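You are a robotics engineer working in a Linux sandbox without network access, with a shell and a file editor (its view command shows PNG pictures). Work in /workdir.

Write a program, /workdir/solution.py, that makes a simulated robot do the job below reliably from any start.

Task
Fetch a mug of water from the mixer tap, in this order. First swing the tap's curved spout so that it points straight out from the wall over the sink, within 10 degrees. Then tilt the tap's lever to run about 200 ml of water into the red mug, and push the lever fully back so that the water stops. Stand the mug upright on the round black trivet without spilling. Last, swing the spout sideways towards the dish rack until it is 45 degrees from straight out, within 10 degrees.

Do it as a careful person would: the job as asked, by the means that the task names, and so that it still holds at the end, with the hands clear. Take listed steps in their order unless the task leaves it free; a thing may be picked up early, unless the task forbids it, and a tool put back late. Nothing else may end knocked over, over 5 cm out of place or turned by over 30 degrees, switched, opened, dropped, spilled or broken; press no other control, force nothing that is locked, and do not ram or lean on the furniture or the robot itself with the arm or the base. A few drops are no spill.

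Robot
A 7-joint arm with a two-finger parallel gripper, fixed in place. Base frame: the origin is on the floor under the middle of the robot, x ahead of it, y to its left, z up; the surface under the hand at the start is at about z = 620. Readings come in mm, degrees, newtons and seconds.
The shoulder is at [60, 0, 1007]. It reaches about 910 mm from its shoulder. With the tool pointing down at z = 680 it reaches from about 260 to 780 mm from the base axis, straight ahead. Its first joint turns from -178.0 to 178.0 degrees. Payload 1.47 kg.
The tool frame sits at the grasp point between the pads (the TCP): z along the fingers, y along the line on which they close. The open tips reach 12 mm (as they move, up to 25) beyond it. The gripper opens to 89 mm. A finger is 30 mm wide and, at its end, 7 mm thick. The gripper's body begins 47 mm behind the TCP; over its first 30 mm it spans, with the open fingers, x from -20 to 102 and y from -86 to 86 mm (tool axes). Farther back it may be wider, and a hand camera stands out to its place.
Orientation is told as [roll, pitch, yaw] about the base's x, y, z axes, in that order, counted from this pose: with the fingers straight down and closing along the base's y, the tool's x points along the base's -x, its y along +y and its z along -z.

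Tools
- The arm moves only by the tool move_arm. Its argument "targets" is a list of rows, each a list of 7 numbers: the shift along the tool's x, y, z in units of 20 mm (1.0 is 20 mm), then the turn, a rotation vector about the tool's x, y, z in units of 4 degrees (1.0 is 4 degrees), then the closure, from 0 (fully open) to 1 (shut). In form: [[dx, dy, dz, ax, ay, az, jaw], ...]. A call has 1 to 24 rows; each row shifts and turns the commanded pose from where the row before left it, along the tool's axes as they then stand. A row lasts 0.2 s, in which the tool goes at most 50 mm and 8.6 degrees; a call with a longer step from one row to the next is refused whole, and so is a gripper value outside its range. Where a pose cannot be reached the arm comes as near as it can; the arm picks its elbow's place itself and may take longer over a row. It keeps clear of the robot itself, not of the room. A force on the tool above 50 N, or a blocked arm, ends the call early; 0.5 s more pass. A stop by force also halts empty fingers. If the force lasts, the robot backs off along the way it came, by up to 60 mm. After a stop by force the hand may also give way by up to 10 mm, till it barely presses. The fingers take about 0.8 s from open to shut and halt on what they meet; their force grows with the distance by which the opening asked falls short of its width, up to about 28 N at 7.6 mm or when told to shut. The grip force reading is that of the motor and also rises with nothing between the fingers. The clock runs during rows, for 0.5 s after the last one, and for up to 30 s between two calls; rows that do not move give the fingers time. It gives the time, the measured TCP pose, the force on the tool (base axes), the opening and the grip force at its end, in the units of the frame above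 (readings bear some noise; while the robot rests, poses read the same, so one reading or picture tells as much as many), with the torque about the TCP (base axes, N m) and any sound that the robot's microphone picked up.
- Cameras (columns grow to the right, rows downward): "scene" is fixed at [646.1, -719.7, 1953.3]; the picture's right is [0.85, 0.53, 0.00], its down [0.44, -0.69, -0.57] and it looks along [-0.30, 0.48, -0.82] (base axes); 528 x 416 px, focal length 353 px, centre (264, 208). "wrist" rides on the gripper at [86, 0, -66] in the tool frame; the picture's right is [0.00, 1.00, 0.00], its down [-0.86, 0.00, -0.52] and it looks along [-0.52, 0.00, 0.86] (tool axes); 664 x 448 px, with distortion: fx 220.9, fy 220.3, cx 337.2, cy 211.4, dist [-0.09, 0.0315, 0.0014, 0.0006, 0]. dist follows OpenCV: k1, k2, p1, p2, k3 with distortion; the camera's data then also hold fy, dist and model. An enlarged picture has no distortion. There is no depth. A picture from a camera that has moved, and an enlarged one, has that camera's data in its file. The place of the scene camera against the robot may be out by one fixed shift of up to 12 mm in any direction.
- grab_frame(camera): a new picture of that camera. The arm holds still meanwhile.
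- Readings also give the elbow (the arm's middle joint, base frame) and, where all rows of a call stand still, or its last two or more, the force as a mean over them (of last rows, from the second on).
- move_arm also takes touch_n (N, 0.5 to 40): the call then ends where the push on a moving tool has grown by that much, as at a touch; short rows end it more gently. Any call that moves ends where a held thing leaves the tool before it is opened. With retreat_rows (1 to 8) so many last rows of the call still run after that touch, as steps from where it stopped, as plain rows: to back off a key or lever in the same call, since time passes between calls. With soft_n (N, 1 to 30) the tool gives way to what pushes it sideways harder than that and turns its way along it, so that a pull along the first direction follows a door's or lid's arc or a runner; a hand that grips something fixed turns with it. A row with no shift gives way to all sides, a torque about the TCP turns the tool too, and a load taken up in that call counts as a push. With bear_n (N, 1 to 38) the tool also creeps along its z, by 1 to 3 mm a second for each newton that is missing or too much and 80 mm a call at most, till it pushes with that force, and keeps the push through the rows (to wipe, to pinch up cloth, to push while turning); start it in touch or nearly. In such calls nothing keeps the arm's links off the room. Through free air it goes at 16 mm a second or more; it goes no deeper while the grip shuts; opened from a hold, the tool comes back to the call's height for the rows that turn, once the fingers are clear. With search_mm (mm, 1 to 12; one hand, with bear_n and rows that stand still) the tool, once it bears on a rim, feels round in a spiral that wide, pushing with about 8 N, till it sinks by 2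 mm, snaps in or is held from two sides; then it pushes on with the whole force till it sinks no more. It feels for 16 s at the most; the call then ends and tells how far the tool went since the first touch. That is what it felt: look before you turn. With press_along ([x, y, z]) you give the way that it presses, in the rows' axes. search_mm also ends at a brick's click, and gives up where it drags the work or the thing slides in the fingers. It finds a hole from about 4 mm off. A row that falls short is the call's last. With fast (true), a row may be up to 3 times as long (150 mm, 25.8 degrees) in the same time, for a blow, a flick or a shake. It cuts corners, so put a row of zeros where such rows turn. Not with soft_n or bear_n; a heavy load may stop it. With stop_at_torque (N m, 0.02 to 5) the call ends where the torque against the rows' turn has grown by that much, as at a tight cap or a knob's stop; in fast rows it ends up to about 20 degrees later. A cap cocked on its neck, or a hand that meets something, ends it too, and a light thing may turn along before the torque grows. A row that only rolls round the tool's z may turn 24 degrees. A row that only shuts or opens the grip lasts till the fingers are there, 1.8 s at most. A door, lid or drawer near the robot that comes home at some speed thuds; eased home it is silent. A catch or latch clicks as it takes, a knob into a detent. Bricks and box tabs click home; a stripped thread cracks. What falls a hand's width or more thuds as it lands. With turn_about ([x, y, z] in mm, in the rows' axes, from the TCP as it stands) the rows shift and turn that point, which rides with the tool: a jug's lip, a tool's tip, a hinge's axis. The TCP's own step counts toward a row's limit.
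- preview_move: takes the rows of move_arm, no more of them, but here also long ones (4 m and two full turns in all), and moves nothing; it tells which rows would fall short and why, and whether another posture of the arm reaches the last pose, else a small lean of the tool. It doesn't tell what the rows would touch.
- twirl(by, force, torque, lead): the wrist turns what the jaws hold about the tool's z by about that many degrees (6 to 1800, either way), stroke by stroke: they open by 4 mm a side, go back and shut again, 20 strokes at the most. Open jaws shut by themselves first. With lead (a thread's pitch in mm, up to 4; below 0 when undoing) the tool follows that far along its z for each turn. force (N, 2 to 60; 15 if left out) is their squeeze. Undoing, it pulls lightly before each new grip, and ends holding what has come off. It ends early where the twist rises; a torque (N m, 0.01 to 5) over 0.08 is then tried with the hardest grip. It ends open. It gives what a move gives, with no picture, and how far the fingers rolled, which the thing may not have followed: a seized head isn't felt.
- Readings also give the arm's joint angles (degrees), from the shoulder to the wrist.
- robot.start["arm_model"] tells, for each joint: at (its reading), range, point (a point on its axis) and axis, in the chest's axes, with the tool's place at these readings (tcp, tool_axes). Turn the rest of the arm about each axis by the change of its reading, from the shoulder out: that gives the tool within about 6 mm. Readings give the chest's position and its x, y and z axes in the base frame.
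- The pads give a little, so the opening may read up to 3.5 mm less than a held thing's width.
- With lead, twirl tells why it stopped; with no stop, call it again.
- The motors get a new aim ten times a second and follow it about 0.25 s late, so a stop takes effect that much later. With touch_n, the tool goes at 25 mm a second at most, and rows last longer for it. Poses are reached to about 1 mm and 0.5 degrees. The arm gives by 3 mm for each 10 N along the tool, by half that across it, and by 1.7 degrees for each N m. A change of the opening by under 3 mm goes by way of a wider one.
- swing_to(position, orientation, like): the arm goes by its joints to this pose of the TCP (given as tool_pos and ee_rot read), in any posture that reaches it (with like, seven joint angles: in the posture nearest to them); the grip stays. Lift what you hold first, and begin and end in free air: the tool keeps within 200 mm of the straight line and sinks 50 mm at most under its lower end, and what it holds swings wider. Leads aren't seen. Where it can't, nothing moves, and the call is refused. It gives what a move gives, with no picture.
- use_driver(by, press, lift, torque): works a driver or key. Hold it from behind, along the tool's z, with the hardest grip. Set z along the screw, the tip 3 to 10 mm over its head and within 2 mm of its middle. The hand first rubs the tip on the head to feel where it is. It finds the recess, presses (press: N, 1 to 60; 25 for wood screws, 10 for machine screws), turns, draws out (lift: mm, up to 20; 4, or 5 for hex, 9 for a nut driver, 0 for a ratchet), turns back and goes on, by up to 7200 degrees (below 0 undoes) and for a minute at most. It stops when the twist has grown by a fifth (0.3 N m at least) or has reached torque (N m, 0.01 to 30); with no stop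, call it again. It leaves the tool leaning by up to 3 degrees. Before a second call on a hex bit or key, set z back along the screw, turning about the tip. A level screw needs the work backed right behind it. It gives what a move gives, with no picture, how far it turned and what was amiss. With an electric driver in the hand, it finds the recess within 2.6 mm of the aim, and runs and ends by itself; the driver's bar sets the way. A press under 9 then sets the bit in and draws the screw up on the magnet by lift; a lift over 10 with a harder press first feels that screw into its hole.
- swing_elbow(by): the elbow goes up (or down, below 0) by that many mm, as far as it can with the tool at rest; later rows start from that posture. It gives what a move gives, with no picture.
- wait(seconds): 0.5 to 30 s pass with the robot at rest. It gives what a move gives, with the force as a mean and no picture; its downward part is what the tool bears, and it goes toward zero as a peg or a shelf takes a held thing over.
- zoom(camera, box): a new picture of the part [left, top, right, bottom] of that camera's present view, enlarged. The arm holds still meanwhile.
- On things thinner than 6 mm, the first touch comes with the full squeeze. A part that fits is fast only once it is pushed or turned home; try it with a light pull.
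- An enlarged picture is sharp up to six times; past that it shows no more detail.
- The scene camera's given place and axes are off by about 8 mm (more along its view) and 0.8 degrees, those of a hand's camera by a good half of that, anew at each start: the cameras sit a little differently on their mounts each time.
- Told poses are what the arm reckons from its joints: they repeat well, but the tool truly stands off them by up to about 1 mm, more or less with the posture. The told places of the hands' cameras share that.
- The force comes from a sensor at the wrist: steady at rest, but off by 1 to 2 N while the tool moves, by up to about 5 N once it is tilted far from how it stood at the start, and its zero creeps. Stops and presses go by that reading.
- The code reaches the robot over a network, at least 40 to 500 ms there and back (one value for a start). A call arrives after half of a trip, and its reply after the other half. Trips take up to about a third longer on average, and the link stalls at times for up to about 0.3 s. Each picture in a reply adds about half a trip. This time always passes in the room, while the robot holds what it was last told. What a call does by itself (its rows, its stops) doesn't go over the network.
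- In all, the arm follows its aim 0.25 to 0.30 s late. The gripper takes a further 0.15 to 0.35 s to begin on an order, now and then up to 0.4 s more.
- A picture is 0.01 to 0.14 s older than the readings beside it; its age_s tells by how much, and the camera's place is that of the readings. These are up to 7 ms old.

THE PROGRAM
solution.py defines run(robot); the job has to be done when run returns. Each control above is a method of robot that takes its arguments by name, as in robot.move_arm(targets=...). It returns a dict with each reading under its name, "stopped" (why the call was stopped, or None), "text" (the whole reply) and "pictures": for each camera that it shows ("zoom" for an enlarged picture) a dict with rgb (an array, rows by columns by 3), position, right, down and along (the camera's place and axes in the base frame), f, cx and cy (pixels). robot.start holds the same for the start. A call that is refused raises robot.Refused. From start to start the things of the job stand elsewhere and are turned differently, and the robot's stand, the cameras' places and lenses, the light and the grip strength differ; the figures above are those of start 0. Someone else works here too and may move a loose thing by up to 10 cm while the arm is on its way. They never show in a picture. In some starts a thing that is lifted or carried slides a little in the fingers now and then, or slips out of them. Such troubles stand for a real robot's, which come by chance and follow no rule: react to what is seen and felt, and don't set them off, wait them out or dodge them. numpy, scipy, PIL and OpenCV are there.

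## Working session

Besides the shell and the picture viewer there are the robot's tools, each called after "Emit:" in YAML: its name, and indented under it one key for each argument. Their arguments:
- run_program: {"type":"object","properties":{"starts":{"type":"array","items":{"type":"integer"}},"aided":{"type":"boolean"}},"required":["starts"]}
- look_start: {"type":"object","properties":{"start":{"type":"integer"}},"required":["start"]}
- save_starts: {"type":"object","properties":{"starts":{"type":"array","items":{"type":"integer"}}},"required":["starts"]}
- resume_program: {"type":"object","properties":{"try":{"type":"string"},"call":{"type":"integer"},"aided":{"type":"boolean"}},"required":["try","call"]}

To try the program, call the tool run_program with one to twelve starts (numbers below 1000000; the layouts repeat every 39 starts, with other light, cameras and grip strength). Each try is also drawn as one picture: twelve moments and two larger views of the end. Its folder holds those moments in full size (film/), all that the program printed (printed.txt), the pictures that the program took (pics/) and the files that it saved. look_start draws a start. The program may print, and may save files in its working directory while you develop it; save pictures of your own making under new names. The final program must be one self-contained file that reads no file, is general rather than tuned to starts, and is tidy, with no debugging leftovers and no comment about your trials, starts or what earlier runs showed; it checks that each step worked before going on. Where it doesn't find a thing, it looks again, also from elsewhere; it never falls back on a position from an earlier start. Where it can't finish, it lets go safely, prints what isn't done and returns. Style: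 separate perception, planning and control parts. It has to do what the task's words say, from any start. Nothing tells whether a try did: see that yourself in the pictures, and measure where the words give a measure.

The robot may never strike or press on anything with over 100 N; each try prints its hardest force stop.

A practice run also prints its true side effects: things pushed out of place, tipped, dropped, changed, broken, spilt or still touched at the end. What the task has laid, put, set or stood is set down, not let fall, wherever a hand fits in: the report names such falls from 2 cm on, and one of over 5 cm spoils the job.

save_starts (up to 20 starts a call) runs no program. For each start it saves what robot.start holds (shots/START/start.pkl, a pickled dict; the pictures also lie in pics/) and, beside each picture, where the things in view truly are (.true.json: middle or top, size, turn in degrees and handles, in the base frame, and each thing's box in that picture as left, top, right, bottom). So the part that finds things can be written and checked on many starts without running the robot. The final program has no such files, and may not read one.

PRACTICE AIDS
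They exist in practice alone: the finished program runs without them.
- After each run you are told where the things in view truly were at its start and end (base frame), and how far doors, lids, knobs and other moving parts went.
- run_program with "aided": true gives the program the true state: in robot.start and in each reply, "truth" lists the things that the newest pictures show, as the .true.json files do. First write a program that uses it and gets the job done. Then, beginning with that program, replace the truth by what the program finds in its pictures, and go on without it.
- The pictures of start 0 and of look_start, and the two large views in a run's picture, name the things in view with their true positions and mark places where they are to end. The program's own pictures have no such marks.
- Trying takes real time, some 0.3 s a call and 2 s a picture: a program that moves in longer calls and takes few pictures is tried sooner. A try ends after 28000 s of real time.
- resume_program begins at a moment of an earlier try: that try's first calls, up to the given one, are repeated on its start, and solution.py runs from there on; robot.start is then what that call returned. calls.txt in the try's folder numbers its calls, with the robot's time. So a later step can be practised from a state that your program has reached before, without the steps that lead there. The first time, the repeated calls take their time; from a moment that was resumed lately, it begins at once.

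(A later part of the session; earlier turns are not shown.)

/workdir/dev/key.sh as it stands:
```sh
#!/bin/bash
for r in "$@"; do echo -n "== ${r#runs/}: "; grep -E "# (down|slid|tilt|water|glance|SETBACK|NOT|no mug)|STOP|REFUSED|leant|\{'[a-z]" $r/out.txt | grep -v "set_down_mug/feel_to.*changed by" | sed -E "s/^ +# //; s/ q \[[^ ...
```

Emit:
run_program:
  starts: [1,3,12,13,14,15,16,17,18,19,20,21]

```text
start 1: the program ran to its end; ended at 238 s after 115 calls; force stops 0; side effects: none; picture: runs/010_start1/film.png
truly, at the start (base frame, mm): tap spout middle [665.0, 227.0, 1127.0], turned to -40.0 degrees (shut 0.0, open 60.0); mug middle [223.0, -485.0, 893.0], turned 177.0 degrees; trivet top [290.0, -630.0, 864.0], turned -90.0 degrees; peg jaw middle [440.0, -175.0, 965.0], turned to -1.8 degrees (shut -12.0, open 22.0); clothes peg middle [440.0, -176.0, 950.0], turned -90.0 degrees
truly, at the end (base frame, mm): tap spout middle [670.0, 120.0, 1127.0], turned to 45.1 degrees (shut 0.0, open 60.0); mug middle [277.0, -619.0, 911.0], turned 136.0 degrees; peg jaw middle [440.0, -175.0, 965.0], turned to -1.8 degrees (shut -12.0, open 22.0); clothes peg middle [440.0, -176.0, 950.0], turned -90.0 degrees; first sink socket switch middle [765.0, -66.0, 1542.0], turned to 0.0 degrees (shut 0.0, open 16.0); hand soap pump middle [749.0, -87.0, 1008.0], slid to -0.0 (shut 0.0, open 12.0); bottle wash pump middle [744.0, -153.0, 1008.0], slid to -0.0 (shut 0.0, open 12.0); brown cloth middle [580.0, -202.0, 926.0], its own corners [[454.0, -223.0, 900.0], [704.0, -226.0, 902.0], [703.0, -194.0, 871.0], [457.0, -197.0, 876.0]], 26% lying open; second sink socket switch middle [765.0, -172.0, 1550.0], turned to 0.0 degrees (shut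 0.0, open 16.0); clear plastic tub middle [595.0, -301.0, 921.0], turned -90.0 degrees
truly, parts that move: tap spout turns from 0 (shut) to 60 (open) degrees: -40 at the start, -40.2 to 45.1 on the way, 45.1 at the end; peg jaw turns from -12 (shut) to 22 (open) degrees: -1.8 at the start, -1.8 to -1.8 on the way, -1.8 at the end; first sink socket switch turns from 0 (shut) to 16 (open) degrees: 0 at the start, 0 to 0 on the way, 0 at the end; hand soap pump slides from 0 (shut) to 12 (open) mm: -0 at the start, -0 to -0 on the way, -0 at the end; bottle wash pump slides from 0 (shut) to 12 (open) mm: -0 at the start, -0 to -0 on the way, -0 at the end; second sink socket switch turns from 0 (shut) to 16 (open) degrees: 0 at the start, 0 to 0 on the way, 0 at the end; scouring cream flip cap turns from 0 (shut) to 150 (open) degrees: -0 at the start, -0 to -0 on the way, -0 at the end; dish soap pump slides from 0 (shut) to 12 (open) mm: -0 at the start, -0 to -0 on the way, -0 at the end
Done: about 208 ml in the mug, spout 45 degrees towards the rack.

start 3: the program ran to its end; ended at 190 s after 111 calls; force stops 0; side effects: none; picture: runs/010_start3/film.png
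truly, at the start (base frame, mm): tap spout middle [665.0, 127.0, 1127.0], turned to -40.0 degrees (shut 0.0, open 60.0); mug middle [334.0, -582.0, 893.0], turned 3.0 degrees; trivet top [290.0, -730.0, 864.0], turned -90.0 degrees; peg jaw middle [440.0, -275.0, 965.0], turned to -1.8 degrees (shut -12.0, open 22.0); clothes peg middle [440.0, -276.0, 950.0], turned -90.0 degrees
truly, at the end (base frame, mm): tap spout middle [670.0, 20.0, 1127.0], turned to 44.9 degrees (shut 0.0, open 60.0); mug middle [303.0, -744.0, 911.0], turned -46.0 degrees; peg jaw middle [440.0, -275.0, 965.0], turned to -1.8 degrees (shut -12.0, open 22.0); clothes peg middle [440.0, -276.0, 950.0], turned -90.0 degrees; first sink socket switch middle [765.0, -166.0, 1542.0], turned to 0.0 degrees (shut 0.0, open 16.0); hand soap pump middle [749.0, -187.0, 1008.0], slid to -0.0 (shut 0.0, open 12.0); bottle wash pump middle [744.0, -253.0, 1008.0], slid to -0.0 (shut 0.0, open 12.0); brown cloth middle [580.0, -302.0, 926.0], its own corners [[454.0, -323.0, 900.0], [704.0, -326.0, 902.0], [703.0, -294.0, 871.0], [457.0, -297.0, 876.0]], 26% lying open; second sink socket switch middle [765.0, -272.0, 1550.0], turned to 0.0 degrees (shut 0.0, open 16.0); clear plastic tub middle [595.0, -401.0, 921.0], turned -90.0 degrees
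truly, parts that move: tap spout turns from 0 (shut) to 60 (open) degrees: -40 at the start, -40 to 44.9 on the way, 44.9 at the end; peg jaw turns from -12 (shut) to 22 (open) degrees: -1.8 at the start, -1.8 to -1.8 on the way, -1.8 at the end; hand soap pump slides from 0 (shut) to 12 (open) mm: -0 at the start, -0 to -0 on the way, -0 at the end; bottle wash pump slides from 0 (shut) to 12 (open) mm: -0 at the start, -0 to -0 on the way, -0 at the end; first sink socket switch turns from 0 (shut) to 16 (open) degrees: 0 at the start, 0 to 0 on the way, 0 at the end; second sink socket switch turns from 0 (shut) to 16 (open) degrees: 0 at the start, 0 to 0 on the way, 0 at the end; scouring cream flip cap turns from 0 (shut) to 150 (open) degrees: -0 at the start, -0 to -0 on the way, -0 at the end; dish soap pump slides from 0 (shut) to 12 (open) mm: -0 at the start, -0 to -0 on the way, -0 at the end
Done: about 202 ml in the mug, spout 45 degrees towards the rack.

start 12: the program ran to its end; ended at 224 s after 110 calls; force stops 0; side effects: none; picture: runs/010_start12/film.png
truly, at the start (base frame, mm): tap spout middle [665.0, 227.0, 1127.0], turned to -40.0 degrees (shut 0.0, open 60.0); mug middle [280.0, -508.0, 894.0], turned -90.0 degrees; trivet top [290.0, -630.0, 864.0], turned -90.0 degrees; clear plastic bag middle [348.0, 587.0, 1016.0]; round cleaning brush middle [297.0, 587.0, 993.0], turned -90.0 degrees
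truly, at the end (base frame, mm): tap spout middle [670.0, 120.0, 1127.0], turned to 44.6 degrees (shut 0.0, open 60.0); mug middle [289.0, -648.0, 911.0], turned -95.0 degrees; peg jaw middle [440.0, -175.0, 965.0], turned to -1.8 degrees (shut -12.0, open 22.0); clothes peg middle [440.0, -176.0, 950.0], turned -90.0 degrees; hand soap pump middle [749.0, -87.0, 1008.0], slid to -0.0 (shut 0.0, open 12.0); bottle wash pump middle [744.0, -153.0, 1008.0], slid to -0.0 (shut 0.0, open 12.0); brown cloth middle [580.0, -202.0, 926.0], its own corners [[454.0, -223.0, 900.0], [704.0, -226.0, 902.0], [703.0, -194.0, 871.0], [457.0, -197.0, 876.0]], 26% lying open; clear plastic tub middle [595.0, -301.0, 921.0], turned -90.0 degrees
truly, parts that move: tap spout turns from 0 (shut) to 60 (open) degrees: -40 at the start, -40.1 to 44.6 on the way, 44.6 at the end; peg jaw turns from -12 (shut) to 22 (open) degrees: -1.8 at the start, -1.8 to -1.8 on the way, -1.8 at the end; hand soap pump slides from 0 (shut) to 12 (open) mm: -0 at the start, -0 to -0 on the way, -0 at the end; bottle wash pump slides from 0 (shut) to 12 (open) mm: -0 at the start, -0 to -0 on the way, -0 at the end; scouring cream flip cap turns from 0 (shut) to 150 (open) degrees: -0 at the start, -0 to -0 on the way, -0 at the end; dish soap pump slides from 0 (shut) to 12 (open) mm: -0 at the start, -0 to -0 on the way, -0 at the end; tap lever turns from 0 (shut) to 30 (open) degrees: 0 at the start, 0 to 13.1 on the way, 0 at the end; spray trigger turns from 0 (shut) to 26 (open) degrees: -0 at the start, -0 to -0 on the way, -0 at the end
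Done: about 204 ml in the mug, spout 45 degrees towards the rack.

start 13: the program ran to its end; ended at 216 s after 109 calls; force stops 0; side effects: none; picture: runs/010_start13/film.png
truly, at the start (base frame, mm): tap spout middle [665.0, 127.0, 1127.0], turned to -40.0 degrees (shut 0.0, open 60.0); mug middle [280.0, -608.0, 894.0], turned -90.0 degrees; trivet top [290.0, -730.0, 864.0], turned -90.0 degrees
truly, at the end (base frame, mm): tap spout middle [669.0, 20.0, 1127.0], turned to 44.4 degrees (shut 0.0, open 60.0); mug middle [286.0, -748.0, 911.0], turned -98.0 degrees; peg jaw middle [440.0, -275.0, 965.0], turned to -1.8 degrees (shut -12.0, open 22.0); clothes peg middle [440.0, -276.0, 950.0], turned -90.0 degrees; hand soap pump middle [749.0, -187.0, 1008.0], slid to -0.0 (shut 0.0, open 12.0); bottle wash pump middle [744.0, -253.0, 1008.0], slid to -0.0 (shut 0.0, open 12.0); brown cloth middle [580.0, -302.0, 926.0], its own corners [[454.0, -323.0, 900.0], [704.0, -326.0, 902.0], [703.0, -294.0, 871.0], [457.0, -297.0, 876.0]], 26% lying open
truly, parts that move: tap spout turns from 0 (shut) to 60 (open) degrees: -40 at the start, -40 to 44.4 on the way, 44.4 at the end; peg jaw turns from -12 (shut) to 22 (open) degrees: -1.8 at the start, -1.8 to -1.8 on the way, -1.8 at the end; hand soap pump slides from 0 (shut) to 12 (open) mm: -0 at the start, -0 to -0 on the way, -0 at the end; bottle wash pump slides from 0 (shut) to 12 (open) mm: -0 at the start, -0 to -0 on the way, -0 at the end; scouring cream flip cap turns from 0 (shut) to 150 (open) degrees: -0 at the start, -0 to -0 on the way, -0 at the end; dish soap pump slides from 0 (shut) to 12 (open) mm: -0 at the start, -0 to -0 on the way, -0 at the end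; tap lever turns from 0 (shut) to 30 (open) degrees: 0 at the start, 0 to 12.7 on the way, 0 at the end; spray trigger turns from 0 (shut) to 26 (open) degrees: -0 at the start, -0 to -0 on the way, -0 at the end
Done: about 202 ml in the mug, spout 45 degrees towards the rack.

start 14: the program ran to its end; ended at 87 s after 52 calls; force stops 0; side effects: beige cloth on the floor; beige cloth was pushed out of place; picture: runs/010_start14/film.png
truly, at the start (base frame, mm): tap spout middle [665.0, 177.0, 1127.0], turned to -40.0 degrees (shut 0.0, open 60.0); mug middle [280.0, -558.0, 894.0], turned -90.0 degrees; trivet top [290.0, -680.0, 864.0], turned -90.0 degrees; peg jaw middle [440.0, -225.0, 965.0], turned to -1.8 degrees (shut -12.0, open 22.0); clothes peg middle [440.0, -226.0, 950.0], turned -90.0 degrees
truly, at the end (base frame, mm): tap spout middle [647.0, 126.0, 1127.0], turned to -0.3 degrees (shut 0.0, open 60.0); mug middle [320.0, -181.0, 893.0], turned 42.0 degrees; trivet top [290.0, -680.0, 864.0], turned -90.0 degrees; peg jaw middle [440.0, -225.0, 965.0], turned to -1.8 degrees (shut -12.0, open 22.0); tap lever middle [664.0, 126.0, 916.0], turned to 0.0 degrees (shut 0.0, open 30.0); brown cloth middle [580.0, -252.0, 926.0], its own corners [[454.0, -273.0, 900.0], [704.0, -276.0, 902.0], [703.0, -244.0, 871.0], [457.0, -247.0, 876.0]], 26% lying open; hand soap pump middle [749.0, -137.0, 1008.0], slid to -0.0 (shut 0.0, open 12.0); bottle wash pump middle [744.0, -203.0, 1008.0], slid to -0.0 (shut 0.0, open 12.0); hand soap middle [751.0, -136.0, 914.0], turned -98.0 degrees; bottle wash middle [746.0, -203.0, 914.0], turned -85.0 degrees; clear plastic tub middle [595.0, -351.0, 921.0], turned -90.0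 degrees; dish soap pump middle [743.0, 246.0, 1008.0], slid to -0.0 (shut 0.0, open 12.0); dish soap middle [745.0, 247.0, 914.0], turned -90.0 degrees; dotted bowl middle [494.0, -412.0, 901.0], turned -90.0 degrees; sink plug middle [500.0, -108.0, 633.0], turned -90.0 degrees
truly, parts that move: tap spout turns from 0 (shut) to 60 (open) degrees: -40 at the start, -40 to -0.3 on the way, -0.3 at the end; peg jaw turns from -12 (shut) to 22 (open) degrees: -1.8 at the start, -1.8 to -1.8 on the way, -1.8 at the end; hand soap pump slides from 0 (shut) to 12 (open) mm: -0 at the start, -0 to -0 on the way, -0 at the end; bottle wash pump slides from 0 (shut) to 12 (open) mm: -0 at the start, -0 to -0 on the way, -0 at the end; scouring cream flip cap turns from 0 (shut) to 150 (open) degrees: -0 at the start, -0 to -0 on the way, -0 at the end; dish soap pump slides from 0 (shut) to 12 (open) mm: -0 at the start, -0 to -0 on the way, -0 at the end; tap lever turns from 0 (shut) to 30 (open) degrees: 0 at the start, 0 to 0 on the way, 0 at the end; spray trigger turns from 0 (shut) to 26 (open) degrees: -0 at the start, -0 to -0 on the way, -0 at the end
Stopped because an upright red mug cannot be seen. Not done: run about 200 ml into the mug and shut the tap; stand the mug on the trivet; swing the spout towards the dish rack.

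start 15: the program ran to its end; ended at 208 s after 108 calls; force stops 0; side effects: none; picture: runs/010_start15/film.png
truly, at the start (base frame, mm): tap spout middle [715.0, 127.0, 1127.0], turned to -40.0 degrees (shut 0.0, open 60.0); mug middle [330.0, -608.0, 894.0], turned -90.0 degrees; trivet top [340.0, -730.0, 864.0], turned -90.0 degrees
truly, at the end (base frame, mm): tap spout middle [720.0, 20.0, 1127.0], turned to 44.7 degrees (shut 0.0, open 60.0); mug middle [339.0, -748.0, 911.0], turned -94.0 degrees; peg jaw middle [490.0, -275.0, 965.0], turned to -1.8 degrees (shut -12.0, open 22.0); clothes peg middle [490.0, -276.0, 950.0], turned -90.0 degrees; first sink socket switch middle [815.0, -166.0, 1542.0], turned to 0.0 degrees (shut 0.0, open 16.0); hand soap pump middle [799.0, -187.0, 1008.0], slid to -0.0 (shut 0.0, open 12.0); bottle wash pump middle [794.0, -253.0, 1008.0], slid to -0.0 (shut 0.0, open 12.0); brown cloth middle [630.0, -302.0, 926.0], its own corners [[504.0, -323.0, 900.0], [754.0, -326.0, 902.0], [753.0, -294.0, 871.0], [507.0, -297.0, 876.0]], 26% lying open; second sink socket switch middle [815.0, -272.0, 1550.0], turned to 0.0 degrees (shut 0.0, open 16.0); clear plastic tub middle [645.0, -401.0, 921.0], turned -90.0 degrees
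truly, parts that move: tap spout turns from 0 (shut) to 60 (open) degrees: -40 at the start, -40 to 44.7 on the way, 44.7 at the end; peg jaw turns from -12 (shut) to 22 (open) degrees: -1.8 at the start, -1.8 to -1.8 on the way, -1.8 at the end; hand soap pump slides from 0 (shut) to 12 (open) mm: -0 at the start, -0 to -0 on the way, -0 at the end; bottle wash pump slides from 0 (shut) to 12 (open) mm: -0 at the start, -0 to -0 on the way, -0 at the end; first sink socket switch turns from 0 (shut) to 16 (open) degrees: 0 at the start, 0 to 0 on the way, 0 at the end; second sink socket switch turns from 0 (shut) to 16 (open) degrees: 0 at the start, 0 to 0 on the way, 0 at the end; scouring cream flip cap turns from 0 (shut) to 150 (open) degrees: -0 at the start, -0 to -0 on the way, -0 at the end; dish soap pump slides from 0 (shut) to 12 (open) mm: -0 at the start, -0 to -0 on the way, -0 at the end
Done: about 196 ml in the mug, spout 45 degrees towards the rack.

start 16: the program ran to its end; ended at 217 s after 109 calls; force stops 0; side effects: none; picture: runs/010_start16/film.png
truly, at the start (base frame, mm): tap spout middle [765.0, 177.0, 1127.0], turned to -40.0 degrees (shut 0.0, open 60.0); mug middle [380.0, -558.0, 894.0], turned -90.0 degrees; trivet top [390.0, -680.0, 864.0], turned -90.0 degrees; peg jaw middle [540.0, -225.0, 965.0], turned to -1.8 degrees (shut -12.0, open 22.0)
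truly, at the end (base frame, mm): tap spout middle [770.0, 70.0, 1127.0], turned to 45.1 degrees (shut 0.0, open 60.0); mug middle [389.0, -698.0, 911.0], turned -91.0 degrees; peg jaw middle [540.0, -225.0, 965.0], turned to -1.8 degrees (shut -12.0, open 22.0); clothes peg middle [540.0, -226.0, 950.0], turned -90.0 degrees; hand soap pump middle [849.0, -137.0, 1008.0], slid to -0.0 (shut 0.0, open 12.0); bottle wash pump middle [844.0, -203.0, 1008.0], slid to -0.0 (shut 0.0, open 12.0); brown cloth middle [680.0, -252.0, 926.0], its own corners [[554.0, -273.0, 900.0], [804.0, -276.0, 902.0], [803.0, -244.0, 871.0], [557.0, -247.0, 876.0]], 26% lying open; clear plastic tub middle [695.0, -351.0, 921.0], turned -90.0 degrees
truly, parts that move: tap spout turns from 0 (shut) to 60 (open) degrees: -40 at the start, -40 to 45.1 on the way, 45.1 at the end; peg jaw turns from -12 (shut) to 22 (open) degrees: -1.8 at the start, -1.8 to -1.8 on the way, -1.8 at the end; hand soap pump slides from 0 (shut) to 12 (open) mm: -0 at the start, -0 to -0 on the way, -0 at the end; bottle wash pump slides from 0 (shut) to 12 (open) mm: -0 at the start, -0 to -0 on the way, -0 at the end; scouring cream flip cap turns from 0 (shut) to 150 (open) degrees: -0 at the start, -0 to -0 on the way, -0 at the end; dish soap pump slides from 0 (shut) to 12 (open) mm: -0 at the start, -0 to -0 on the way, -0 at the end; tap lever turns from 0 (shut) to 30 (open) degrees: 0 at the start, 0 to 13.7 on the way, 0 at the end; spray trigger turns from 0 (shut) to 26 (open) degrees: -0 at the start, -0 to -0 on the way, -0 at the end
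Done: about 200 ml in the mug, spout 46 degrees towards the rack.

start 17: the program ran to its end; ended at 215 s after 109 calls; force stops 0; side effects: none; picture: runs/010_start17/film.png
truly, at the start (base frame, mm): tap spout middle [665.0, 227.0, 1127.0], turned to -40.0 degrees (shut 0.0, open 60.0); mug middle [280.0, -508.0, 894.0], turned -90.0 degrees; trivet top [290.0, -630.0, 864.0], turned -90.0 degrees; peg jaw middle [440.0, -175.0, 965.0], turned to -1.8 degrees (shut -12.0, open 22.0); clothes peg middle [440.0, -176.0, 950.0], turned -90.0 degrees; brown cloth middle [580.0, -202.0, 926.0], its own corners [[454.0, -223.0, 900.0], [704.0, -226.0, 902.0], [703.0, -194.0, 871.0], [457.0, -197.0, 876.0]], 26% lying open; dotted bowl middle [494.0, -362.0, 901.0], turned -90.0 degrees; clear plastic tub middle [595.0, -301.0, 921.0], turned -90.0 degrees; beige cloth middle [277.0, -295.0, 848.0], its own corners [[154.0, -205.0, 821.0], [188.0, -431.0, 850.0], [401.0, -381.0, 848.0], [357.0, -159.0, 850.0]], 99% lying open
truly, at the end (base frame, mm): tap spout middle [670.0, 120.0, 1127.0], turned to 44.9 degrees (shut 0.0, open 60.0); mug middle [288.0, -648.0, 911.0], turned -95.0 degrees; peg jaw middle [440.0, -175.0, 965.0], turned to -1.8 degrees (shut -12.0, open 22.0); clothes peg middle [440.0, -176.0, 950.0], turned -90.0 degrees; first sink socket switch middle [765.0, -66.0, 1542.0], turned to 0.0 degrees (shut 0.0, open 16.0); hand soap pump middle [749.0, -87.0, 1008.0], slid to -0.0 (shut 0.0, open 12.0); bottle wash pump middle [744.0, -153.0, 1008.0], slid to -0.0 (shut 0.0, open 12.0); brown cloth middle [580.0, -202.0, 926.0], its own corners [[454.0, -223.0, 900.0], [704.0, -226.0, 902.0], [703.0, -194.0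, 871.0], [457.0, -197.0, 876.0]], 26% lying open; second sink socket switch middle [765.0, -172.0, 1550.0], turned to 0.0 degrees (shut 0.0, open 16.0); clear plastic tub middle [595.0, -301.0, 921.0], turned -90.0 degrees
truly, parts that move: tap spout turns from 0 (shut) to 60 (open) degrees: -40 at the start, -40 to 44.9 on the way, 44.9 at the end; peg jaw turns from -12 (shut) to 22 (open) degrees: -1.8 at the start, -1.8 to -1.8 on the way, -1.8 at the end; first sink socket switch turns from 0 (shut) to 16 (open) degrees: 0 at the start, 0 to 0 on the way, 0 at the end; hand soap pump slides from 0 (shut) to 12 (open) mm: -0 at the start, -0 to -0 on the way, -0 at the end; bottle wash pump slides from 0 (shut) to 12 (open) mm: -0 at the start, -0 to -0 on the way, -0 at the end; scouring cream flip cap turns from 0 (shut) to 150 (open) degrees: -0 at the start, -0 to -0 on the way, -0 at the end; dish soap pump slides from 0 (shut) to 12 (open) mm: -0 at the start, -0 to -0 on the way, -0 at the end; tap lever turns from 0 (shut) to 30 (open) degrees: 0 at the start, 0 to 13 on the way, 0 at the end
Done: about 202 ml in the mug, spout 45 degrees towards the rack.

start 18: the program ran to its end; ended at 201 s after 108 calls; force stops 0; side effects: none; picture: runs/010_start18/film.png
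truly, at the start (base frame, mm): tap spout middle [665.0, 127.0, 1127.0], turned to -40.0 degrees (shut 0.0, open 60.0); mug middle [280.0, -608.0, 894.0], turned -90.0 degrees; trivet top [290.0, -730.0, 864.0], turned -90.0 degrees; peg jaw middle [440.0, -275.0, 965.0], turned to -1.8 degrees (shut -12.0, open 22.0)
truly, at the end (base frame, mm): tap spout middle [670.0, 20.0, 1127.0], turned to 44.7 degrees (shut 0.0, open 60.0); mug middle [289.0, -748.0, 911.0], turned -94.0 degrees; peg jaw middle [440.0, -275.0, 965.0], turned to -1.8 degrees (shut -12.0, open 22.0); clothes peg middle [440.0, -276.0, 950.0], turned -90.0 degrees; first sink socket switch middle [765.0, -166.0, 1542.0], turned to 0.0 degrees (shut 0.0, open 16.0); hand soap pump middle [749.0, -187.0, 1008.0], slid to -0.0 (shut 0.0, open 12.0); bottle wash pump middle [744.0, -253.0, 1008.0], slid to -0.0 (shut 0.0, open 12.0); brown cloth middle [580.0, -302.0, 926.0], its own corners [[454.0, -323.0, 900.0], [704.0, -326.0, 902.0], [703.0, -294.0, 871.0], [457.0, -297.0, 876.0]], 26% lying open; second sink socket switch middle [765.0, -272.0, 1550.0], turned to 0.0 degrees (shut 0.0, open 16.0)
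truly, parts that move: tap spout turns from 0 (shut) to 60 (open) degrees: -40 at the start, -40 to 44.7 on the way, 44.7 at the end; peg jaw turns from -12 (shut) to 22 (open) degrees: -1.8 at the start, -1.8 to -1.8 on the way, -1.8 at the end; hand soap pump slides from 0 (shut) to 12 (open) mm: -0 at the start, -0 to -0 on the way, -0 at the end; bottle wash pump slides from 0 (shut) to 12 (open) mm: -0 at the start, -0 to -0 on the way, -0 at the end; first sink socket switch turns from 0 (shut) to 16 (open) degrees: 0 at the start, 0 to 0 on the way, 0 at the end; second sink socket switch turns from 0 (shut) to 16 (open) degrees: 0 at the start, 0 to 0 on the way, 0 at the end; scouring cream flip cap turns from 0 (shut) to 150 (open) degrees: -0 at the start, -0 to -0 on the way, -0 at the end; dish soap pump slides from 0 (shut) to 12 (open) mm: -0 at the start, -0 to -0 on the way, -0 at the end
Done: about 196 ml in the mug, spout 45 degrees towards the rack.

start 19: the program ran to its end; ended at 237 s after 142 calls; force stops 0; side effects: beige cloth on the floor; beige cloth was pushed out of place; picture: runs/010_start19/film.png
truly, at the start (base frame, mm): tap spout middle [665.0, 177.0, 1127.0], turned to -40.0 degrees (shut 0.0, open 60.0); mug middle [280.0, -558.0, 894.0], turned -90.0 degrees; trivet top [290.0, -680.0, 864.0], turned -90.0 degrees
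truly, at the end (base frame, mm): tap spout middle [669.0, 71.0, 1127.0], turned to 44.2 degrees (shut 0.0, open 60.0); mug middle [288.0, -698.0, 911.0], turned -94.0 degrees; peg jaw middle [440.0, -225.0, 965.0], turned to -1.8 degrees (shut -12.0, open 22.0); clothes peg middle [440.0, -226.0, 950.0], turned -90.0 degrees; first sink socket switch middle [765.0, -116.0, 1542.0], turned to 0.0 degrees (shut 0.0, open 16.0); hand soap pump middle [749.0, -137.0, 1008.0], slid to -0.0 (shut 0.0, open 12.0); bottle wash pump middle [744.0, -203.0, 1008.0], slid to -0.0 (shut 0.0, open 12.0); brown cloth middle [580.0, -252.0, 926.0], its own corners [[454.0, -273.0, 900.0], [704.0, -276.0, 902.0], [703.0, -244.0, 871.0], [457.0, -247.0, 876.0]], 26% lying open; second sink socket switch middle [765.0, -222.0, 1550.0], turned to 0.0 degrees (shut 0.0, open 16.0); clear plastic tub middle [595.0, -351.0, 921.0], turned -90.0 degrees
truly, parts that move: tap spout turns from 0 (shut) to 60 (open) degrees: -40 at the start, -40.3 to 44.3 on the way, 44.2 at the end; peg jaw turns from -12 (shut) to 22 (open) degrees: -1.8 at the start, -1.8 to -1.8 on the way, -1.8 at the end; first sink socket switch turns from 0 (shut) to 16 (open) degrees: 0 at the start, 0 to 0 on the way, 0 at the end; hand soap pump slides from 0 (shut) to 12 (open) mm: -0 at the start, -0 to -0 on the way, -0 at the end; bottle wash pump slides from 0 (shut) to 12 (open) mm: -0 at the start, -0 to -0 on the way, -0 at the end; second sink socket switch turns from 0 (shut) to 16 (open) degrees: 0 at the start, 0 to 0 on the way, 0 at the end; scouring cream flip cap turns from 0 (shut) to 150 (open) degrees: -0 at the start, -0 to -0 on the way, -0 at the end; dish soap pump slides from 0 (shut) to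 12 (open) mm: -0 at the start, -0 to -0 on the way, -0 at the end
Done: about 200 ml in the mug, spout 45 degrees towards the rack.

start 20: the program ran to its end; ended at 181 s after 107 calls; force stops 0; side effects: none; picture: runs/010_start20/film.png
truly, at the start (base frame, mm): tap spout middle [715.0, 127.0, 1127.0], turned to -40.0 degrees (shut 0.0, open 60.0); mug middle [330.0, -608.0, 894.0], turned -90.0 degrees; trivet top [340.0, -730.0, 864.0], turned -90.0 degrees; peg jaw middle [490.0, -275.0, 965.0], turned to -1.8 degrees (shut -12.0, open 22.0); clothes peg middle [490.0, -276.0, 950.0], turned -90.0 degrees
truly, at the end (base frame, mm): tap spout middle [720.0, 20.0, 1127.0], turned to 44.9 degrees (shut 0.0, open 60.0); mug middle [339.0, -748.0, 911.0], turned -95.0 degrees; peg jaw middle [490.0, -275.0, 965.0], turned to -1.8 degrees (shut -12.0, open 22.0); clothes peg middle [490.0, -276.0, 950.0], turned -90.0 degrees; hand soap pump middle [799.0, -187.0, 1008.0], slid to -0.0 (shut 0.0, open 12.0); bottle wash pump middle [794.0, -253.0, 1008.0], slid to -0.0 (shut 0.0, open 12.0); brown cloth middle [630.0, -302.0, 926.0], its own corners [[504.0, -323.0, 900.0], [754.0, -326.0, 902.0], [753.0, -294.0, 871.0], [507.0, -297.0, 876.0]], 26% lying open; clear plastic tub middle [645.0, -401.0, 921.0], turned -90.0 degrees
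truly, parts that move: tap spout turns from 0 (shut) to 60 (open) degrees: -40 at the start, -40 to 44.9 on the way, 44.9 at the end; peg jaw turns from -12 (shut) to 22 (open) degrees: -1.8 at the start, -1.8 to -1.8 on the way, -1.8 at the end; hand soap pump slides from 0 (shut) to 12 (open) mm: -0 at the start, -0 to -0 on the way, -0 at the end; bottle wash pump slides from 0 (shut) to 12 (open) mm: -0 at the start, -0 to -0 on the way, -0 at the end; scouring cream flip cap turns from 0 (shut) to 150 (open) degrees: -0 at the start, -0 to -0 on the way, -0 at the end; dish soap pump slides from 0 (shut) to 12 (open) mm: -0 at the start, -0 to -0 on the way, -0 at the end; tap lever turns from 0 (shut) to 30 (open) degrees: 0 at the start, 0 to 13.1 on the way, 0 at the end; spray trigger turns from 0 (shut) to 26 (open) degrees: -0 at the start, -0 to -0 on the way, -0 at the end
Done: about 206 ml in the mug, spout 45 degrees towards the rack.

start 21: the program ran to its end; ended at 201 s after 109 calls; force stops 0; side effects: none; picture: runs/010_start21/film.png
truly, at the start (base frame, mm): tap spout middle [765.0, 177.0, 1127.0], turned to -40.0 degrees (shut 0.0, open 60.0); mug middle [380.0, -558.0, 894.0], turned -90.0 degrees; trivet top [390.0, -680.0, 864.0], turned -90.0 degrees
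truly, at the end (base frame, mm): tap spout middle [770.0, 70.0, 1127.0], turned to 44.6 degrees (shut 0.0, open 60.0); mug middle [390.0, -698.0, 911.0], turned -90.0 degrees; peg jaw middle [540.0, -225.0, 965.0], turned to -1.8 degrees (shut -12.0, open 22.0); clothes peg middle [540.0, -226.0, 950.0], turned -90.0 degrees; first sink socket switch middle [865.0, -116.0, 1542.0], turned to 0.0 degrees (shut 0.0, open 16.0); hand soap pump middle [849.0, -137.0, 1008.0], slid to -0.0 (shut 0.0, open 12.0); bottle wash pump middle [844.0, -203.0, 1008.0], slid to -0.0 (shut 0.0, open 12.0); second sink socket switch middle [865.0, -222.0, 1550.0], turned to 0.0 degrees (shut 0.0, open 16.0); brown cloth middle [680.0, -252.0, 926.0], its own corners [[554.0, -273.0, 900.0], [804.0, -276.0, 902.0], [803.0, -244.0, 871.0], [557.0, -247.0, 876.0]], 26% lying open
truly, parts that move: tap spout turns from 0 (shut) to 60 (open) degrees: -40 at the start, -40.1 to 44.6 on the way, 44.6 at the end; peg jaw turns from -12 (shut) to 22 (open) degrees: -1.8 at the start, -1.8 to -1.8 on the way, -1.8 at the end; hand soap pump slides from 0 (shut) to 12 (open) mm: -0 at the start, -0 to -0 on the way, -0 at the end; bottle wash pump slides from 0 (shut) to 12 (open) mm: -0 at the start, -0 to -0 on the way, -0 at the end; first sink socket switch turns from 0 (shut) to 16 (open) degrees: 0 at the start, 0 to 0 on the way, 0 at the end; second sink socket switch turns from 0 (shut) to 16 (open) degrees: 0 at the start, 0 to 0 on the way, 0 at the end; scouring cream flip cap turns from 0 (shut) to 150 (open) degrees: -0 at the start, -0 to -0 on the way, -0 at the end; dish soap pump slides from 0 (shut) to 12 (open) mm: -0 at the start, -0 to -0 on the way, -0 at the end
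Done: about 200 ml in the mug, spout 45 degrees towards the rack.
```

```bash
cd /workdir && ls && wc -l src/*.py && dev/key.sh runs/010_start14 runs/010_start19
```

```text
dev
mont.py
pics
runs
shots
solution.py
src
start0
summ.py
view
  138 src/00_head.py
  140 src/10_camera.py
  307 src/20_things.py
  171 src/30_plan.py
  475 src/40_control.py
 1231 total
== 010_start14: glance 0.67 [280.3 -541.8 940.9];water 80.00 0.06 0.44;39 check_or_move/move_mug/follow 24 72.8 [360.4, -95.7, 950.2] F [-0.7, 0.2, -0.3] w 0.0 STOP row 12: the held thing left the tool; the commanded pose is {};glance 0.00 None;NOT SEEN an upright red mug;glance 0.00 None;NOT SEEN an upright red mug;glance 0.00 None;NOT SEEN an upright red mug;
== 010_start19: glance 1.00 [279.7 -538.6 941.7];water 15.50 0.02 0.43;slid [-2.1 -6.9 -33.6];down 2.00 [1.1 0.2 7.5] 6.59;SETBACK the fingers missed the mug;slid [0. 0.1 -0.4];down 5.00 [0.3 0.2 -0.2] 6.74;tilt 1.4;tilt 1.4;water 36.00 1.56 0.84;slid [0.1 0.4 -1.8];down 2.00 [-0. -0.6 0.7] 5.47;
```

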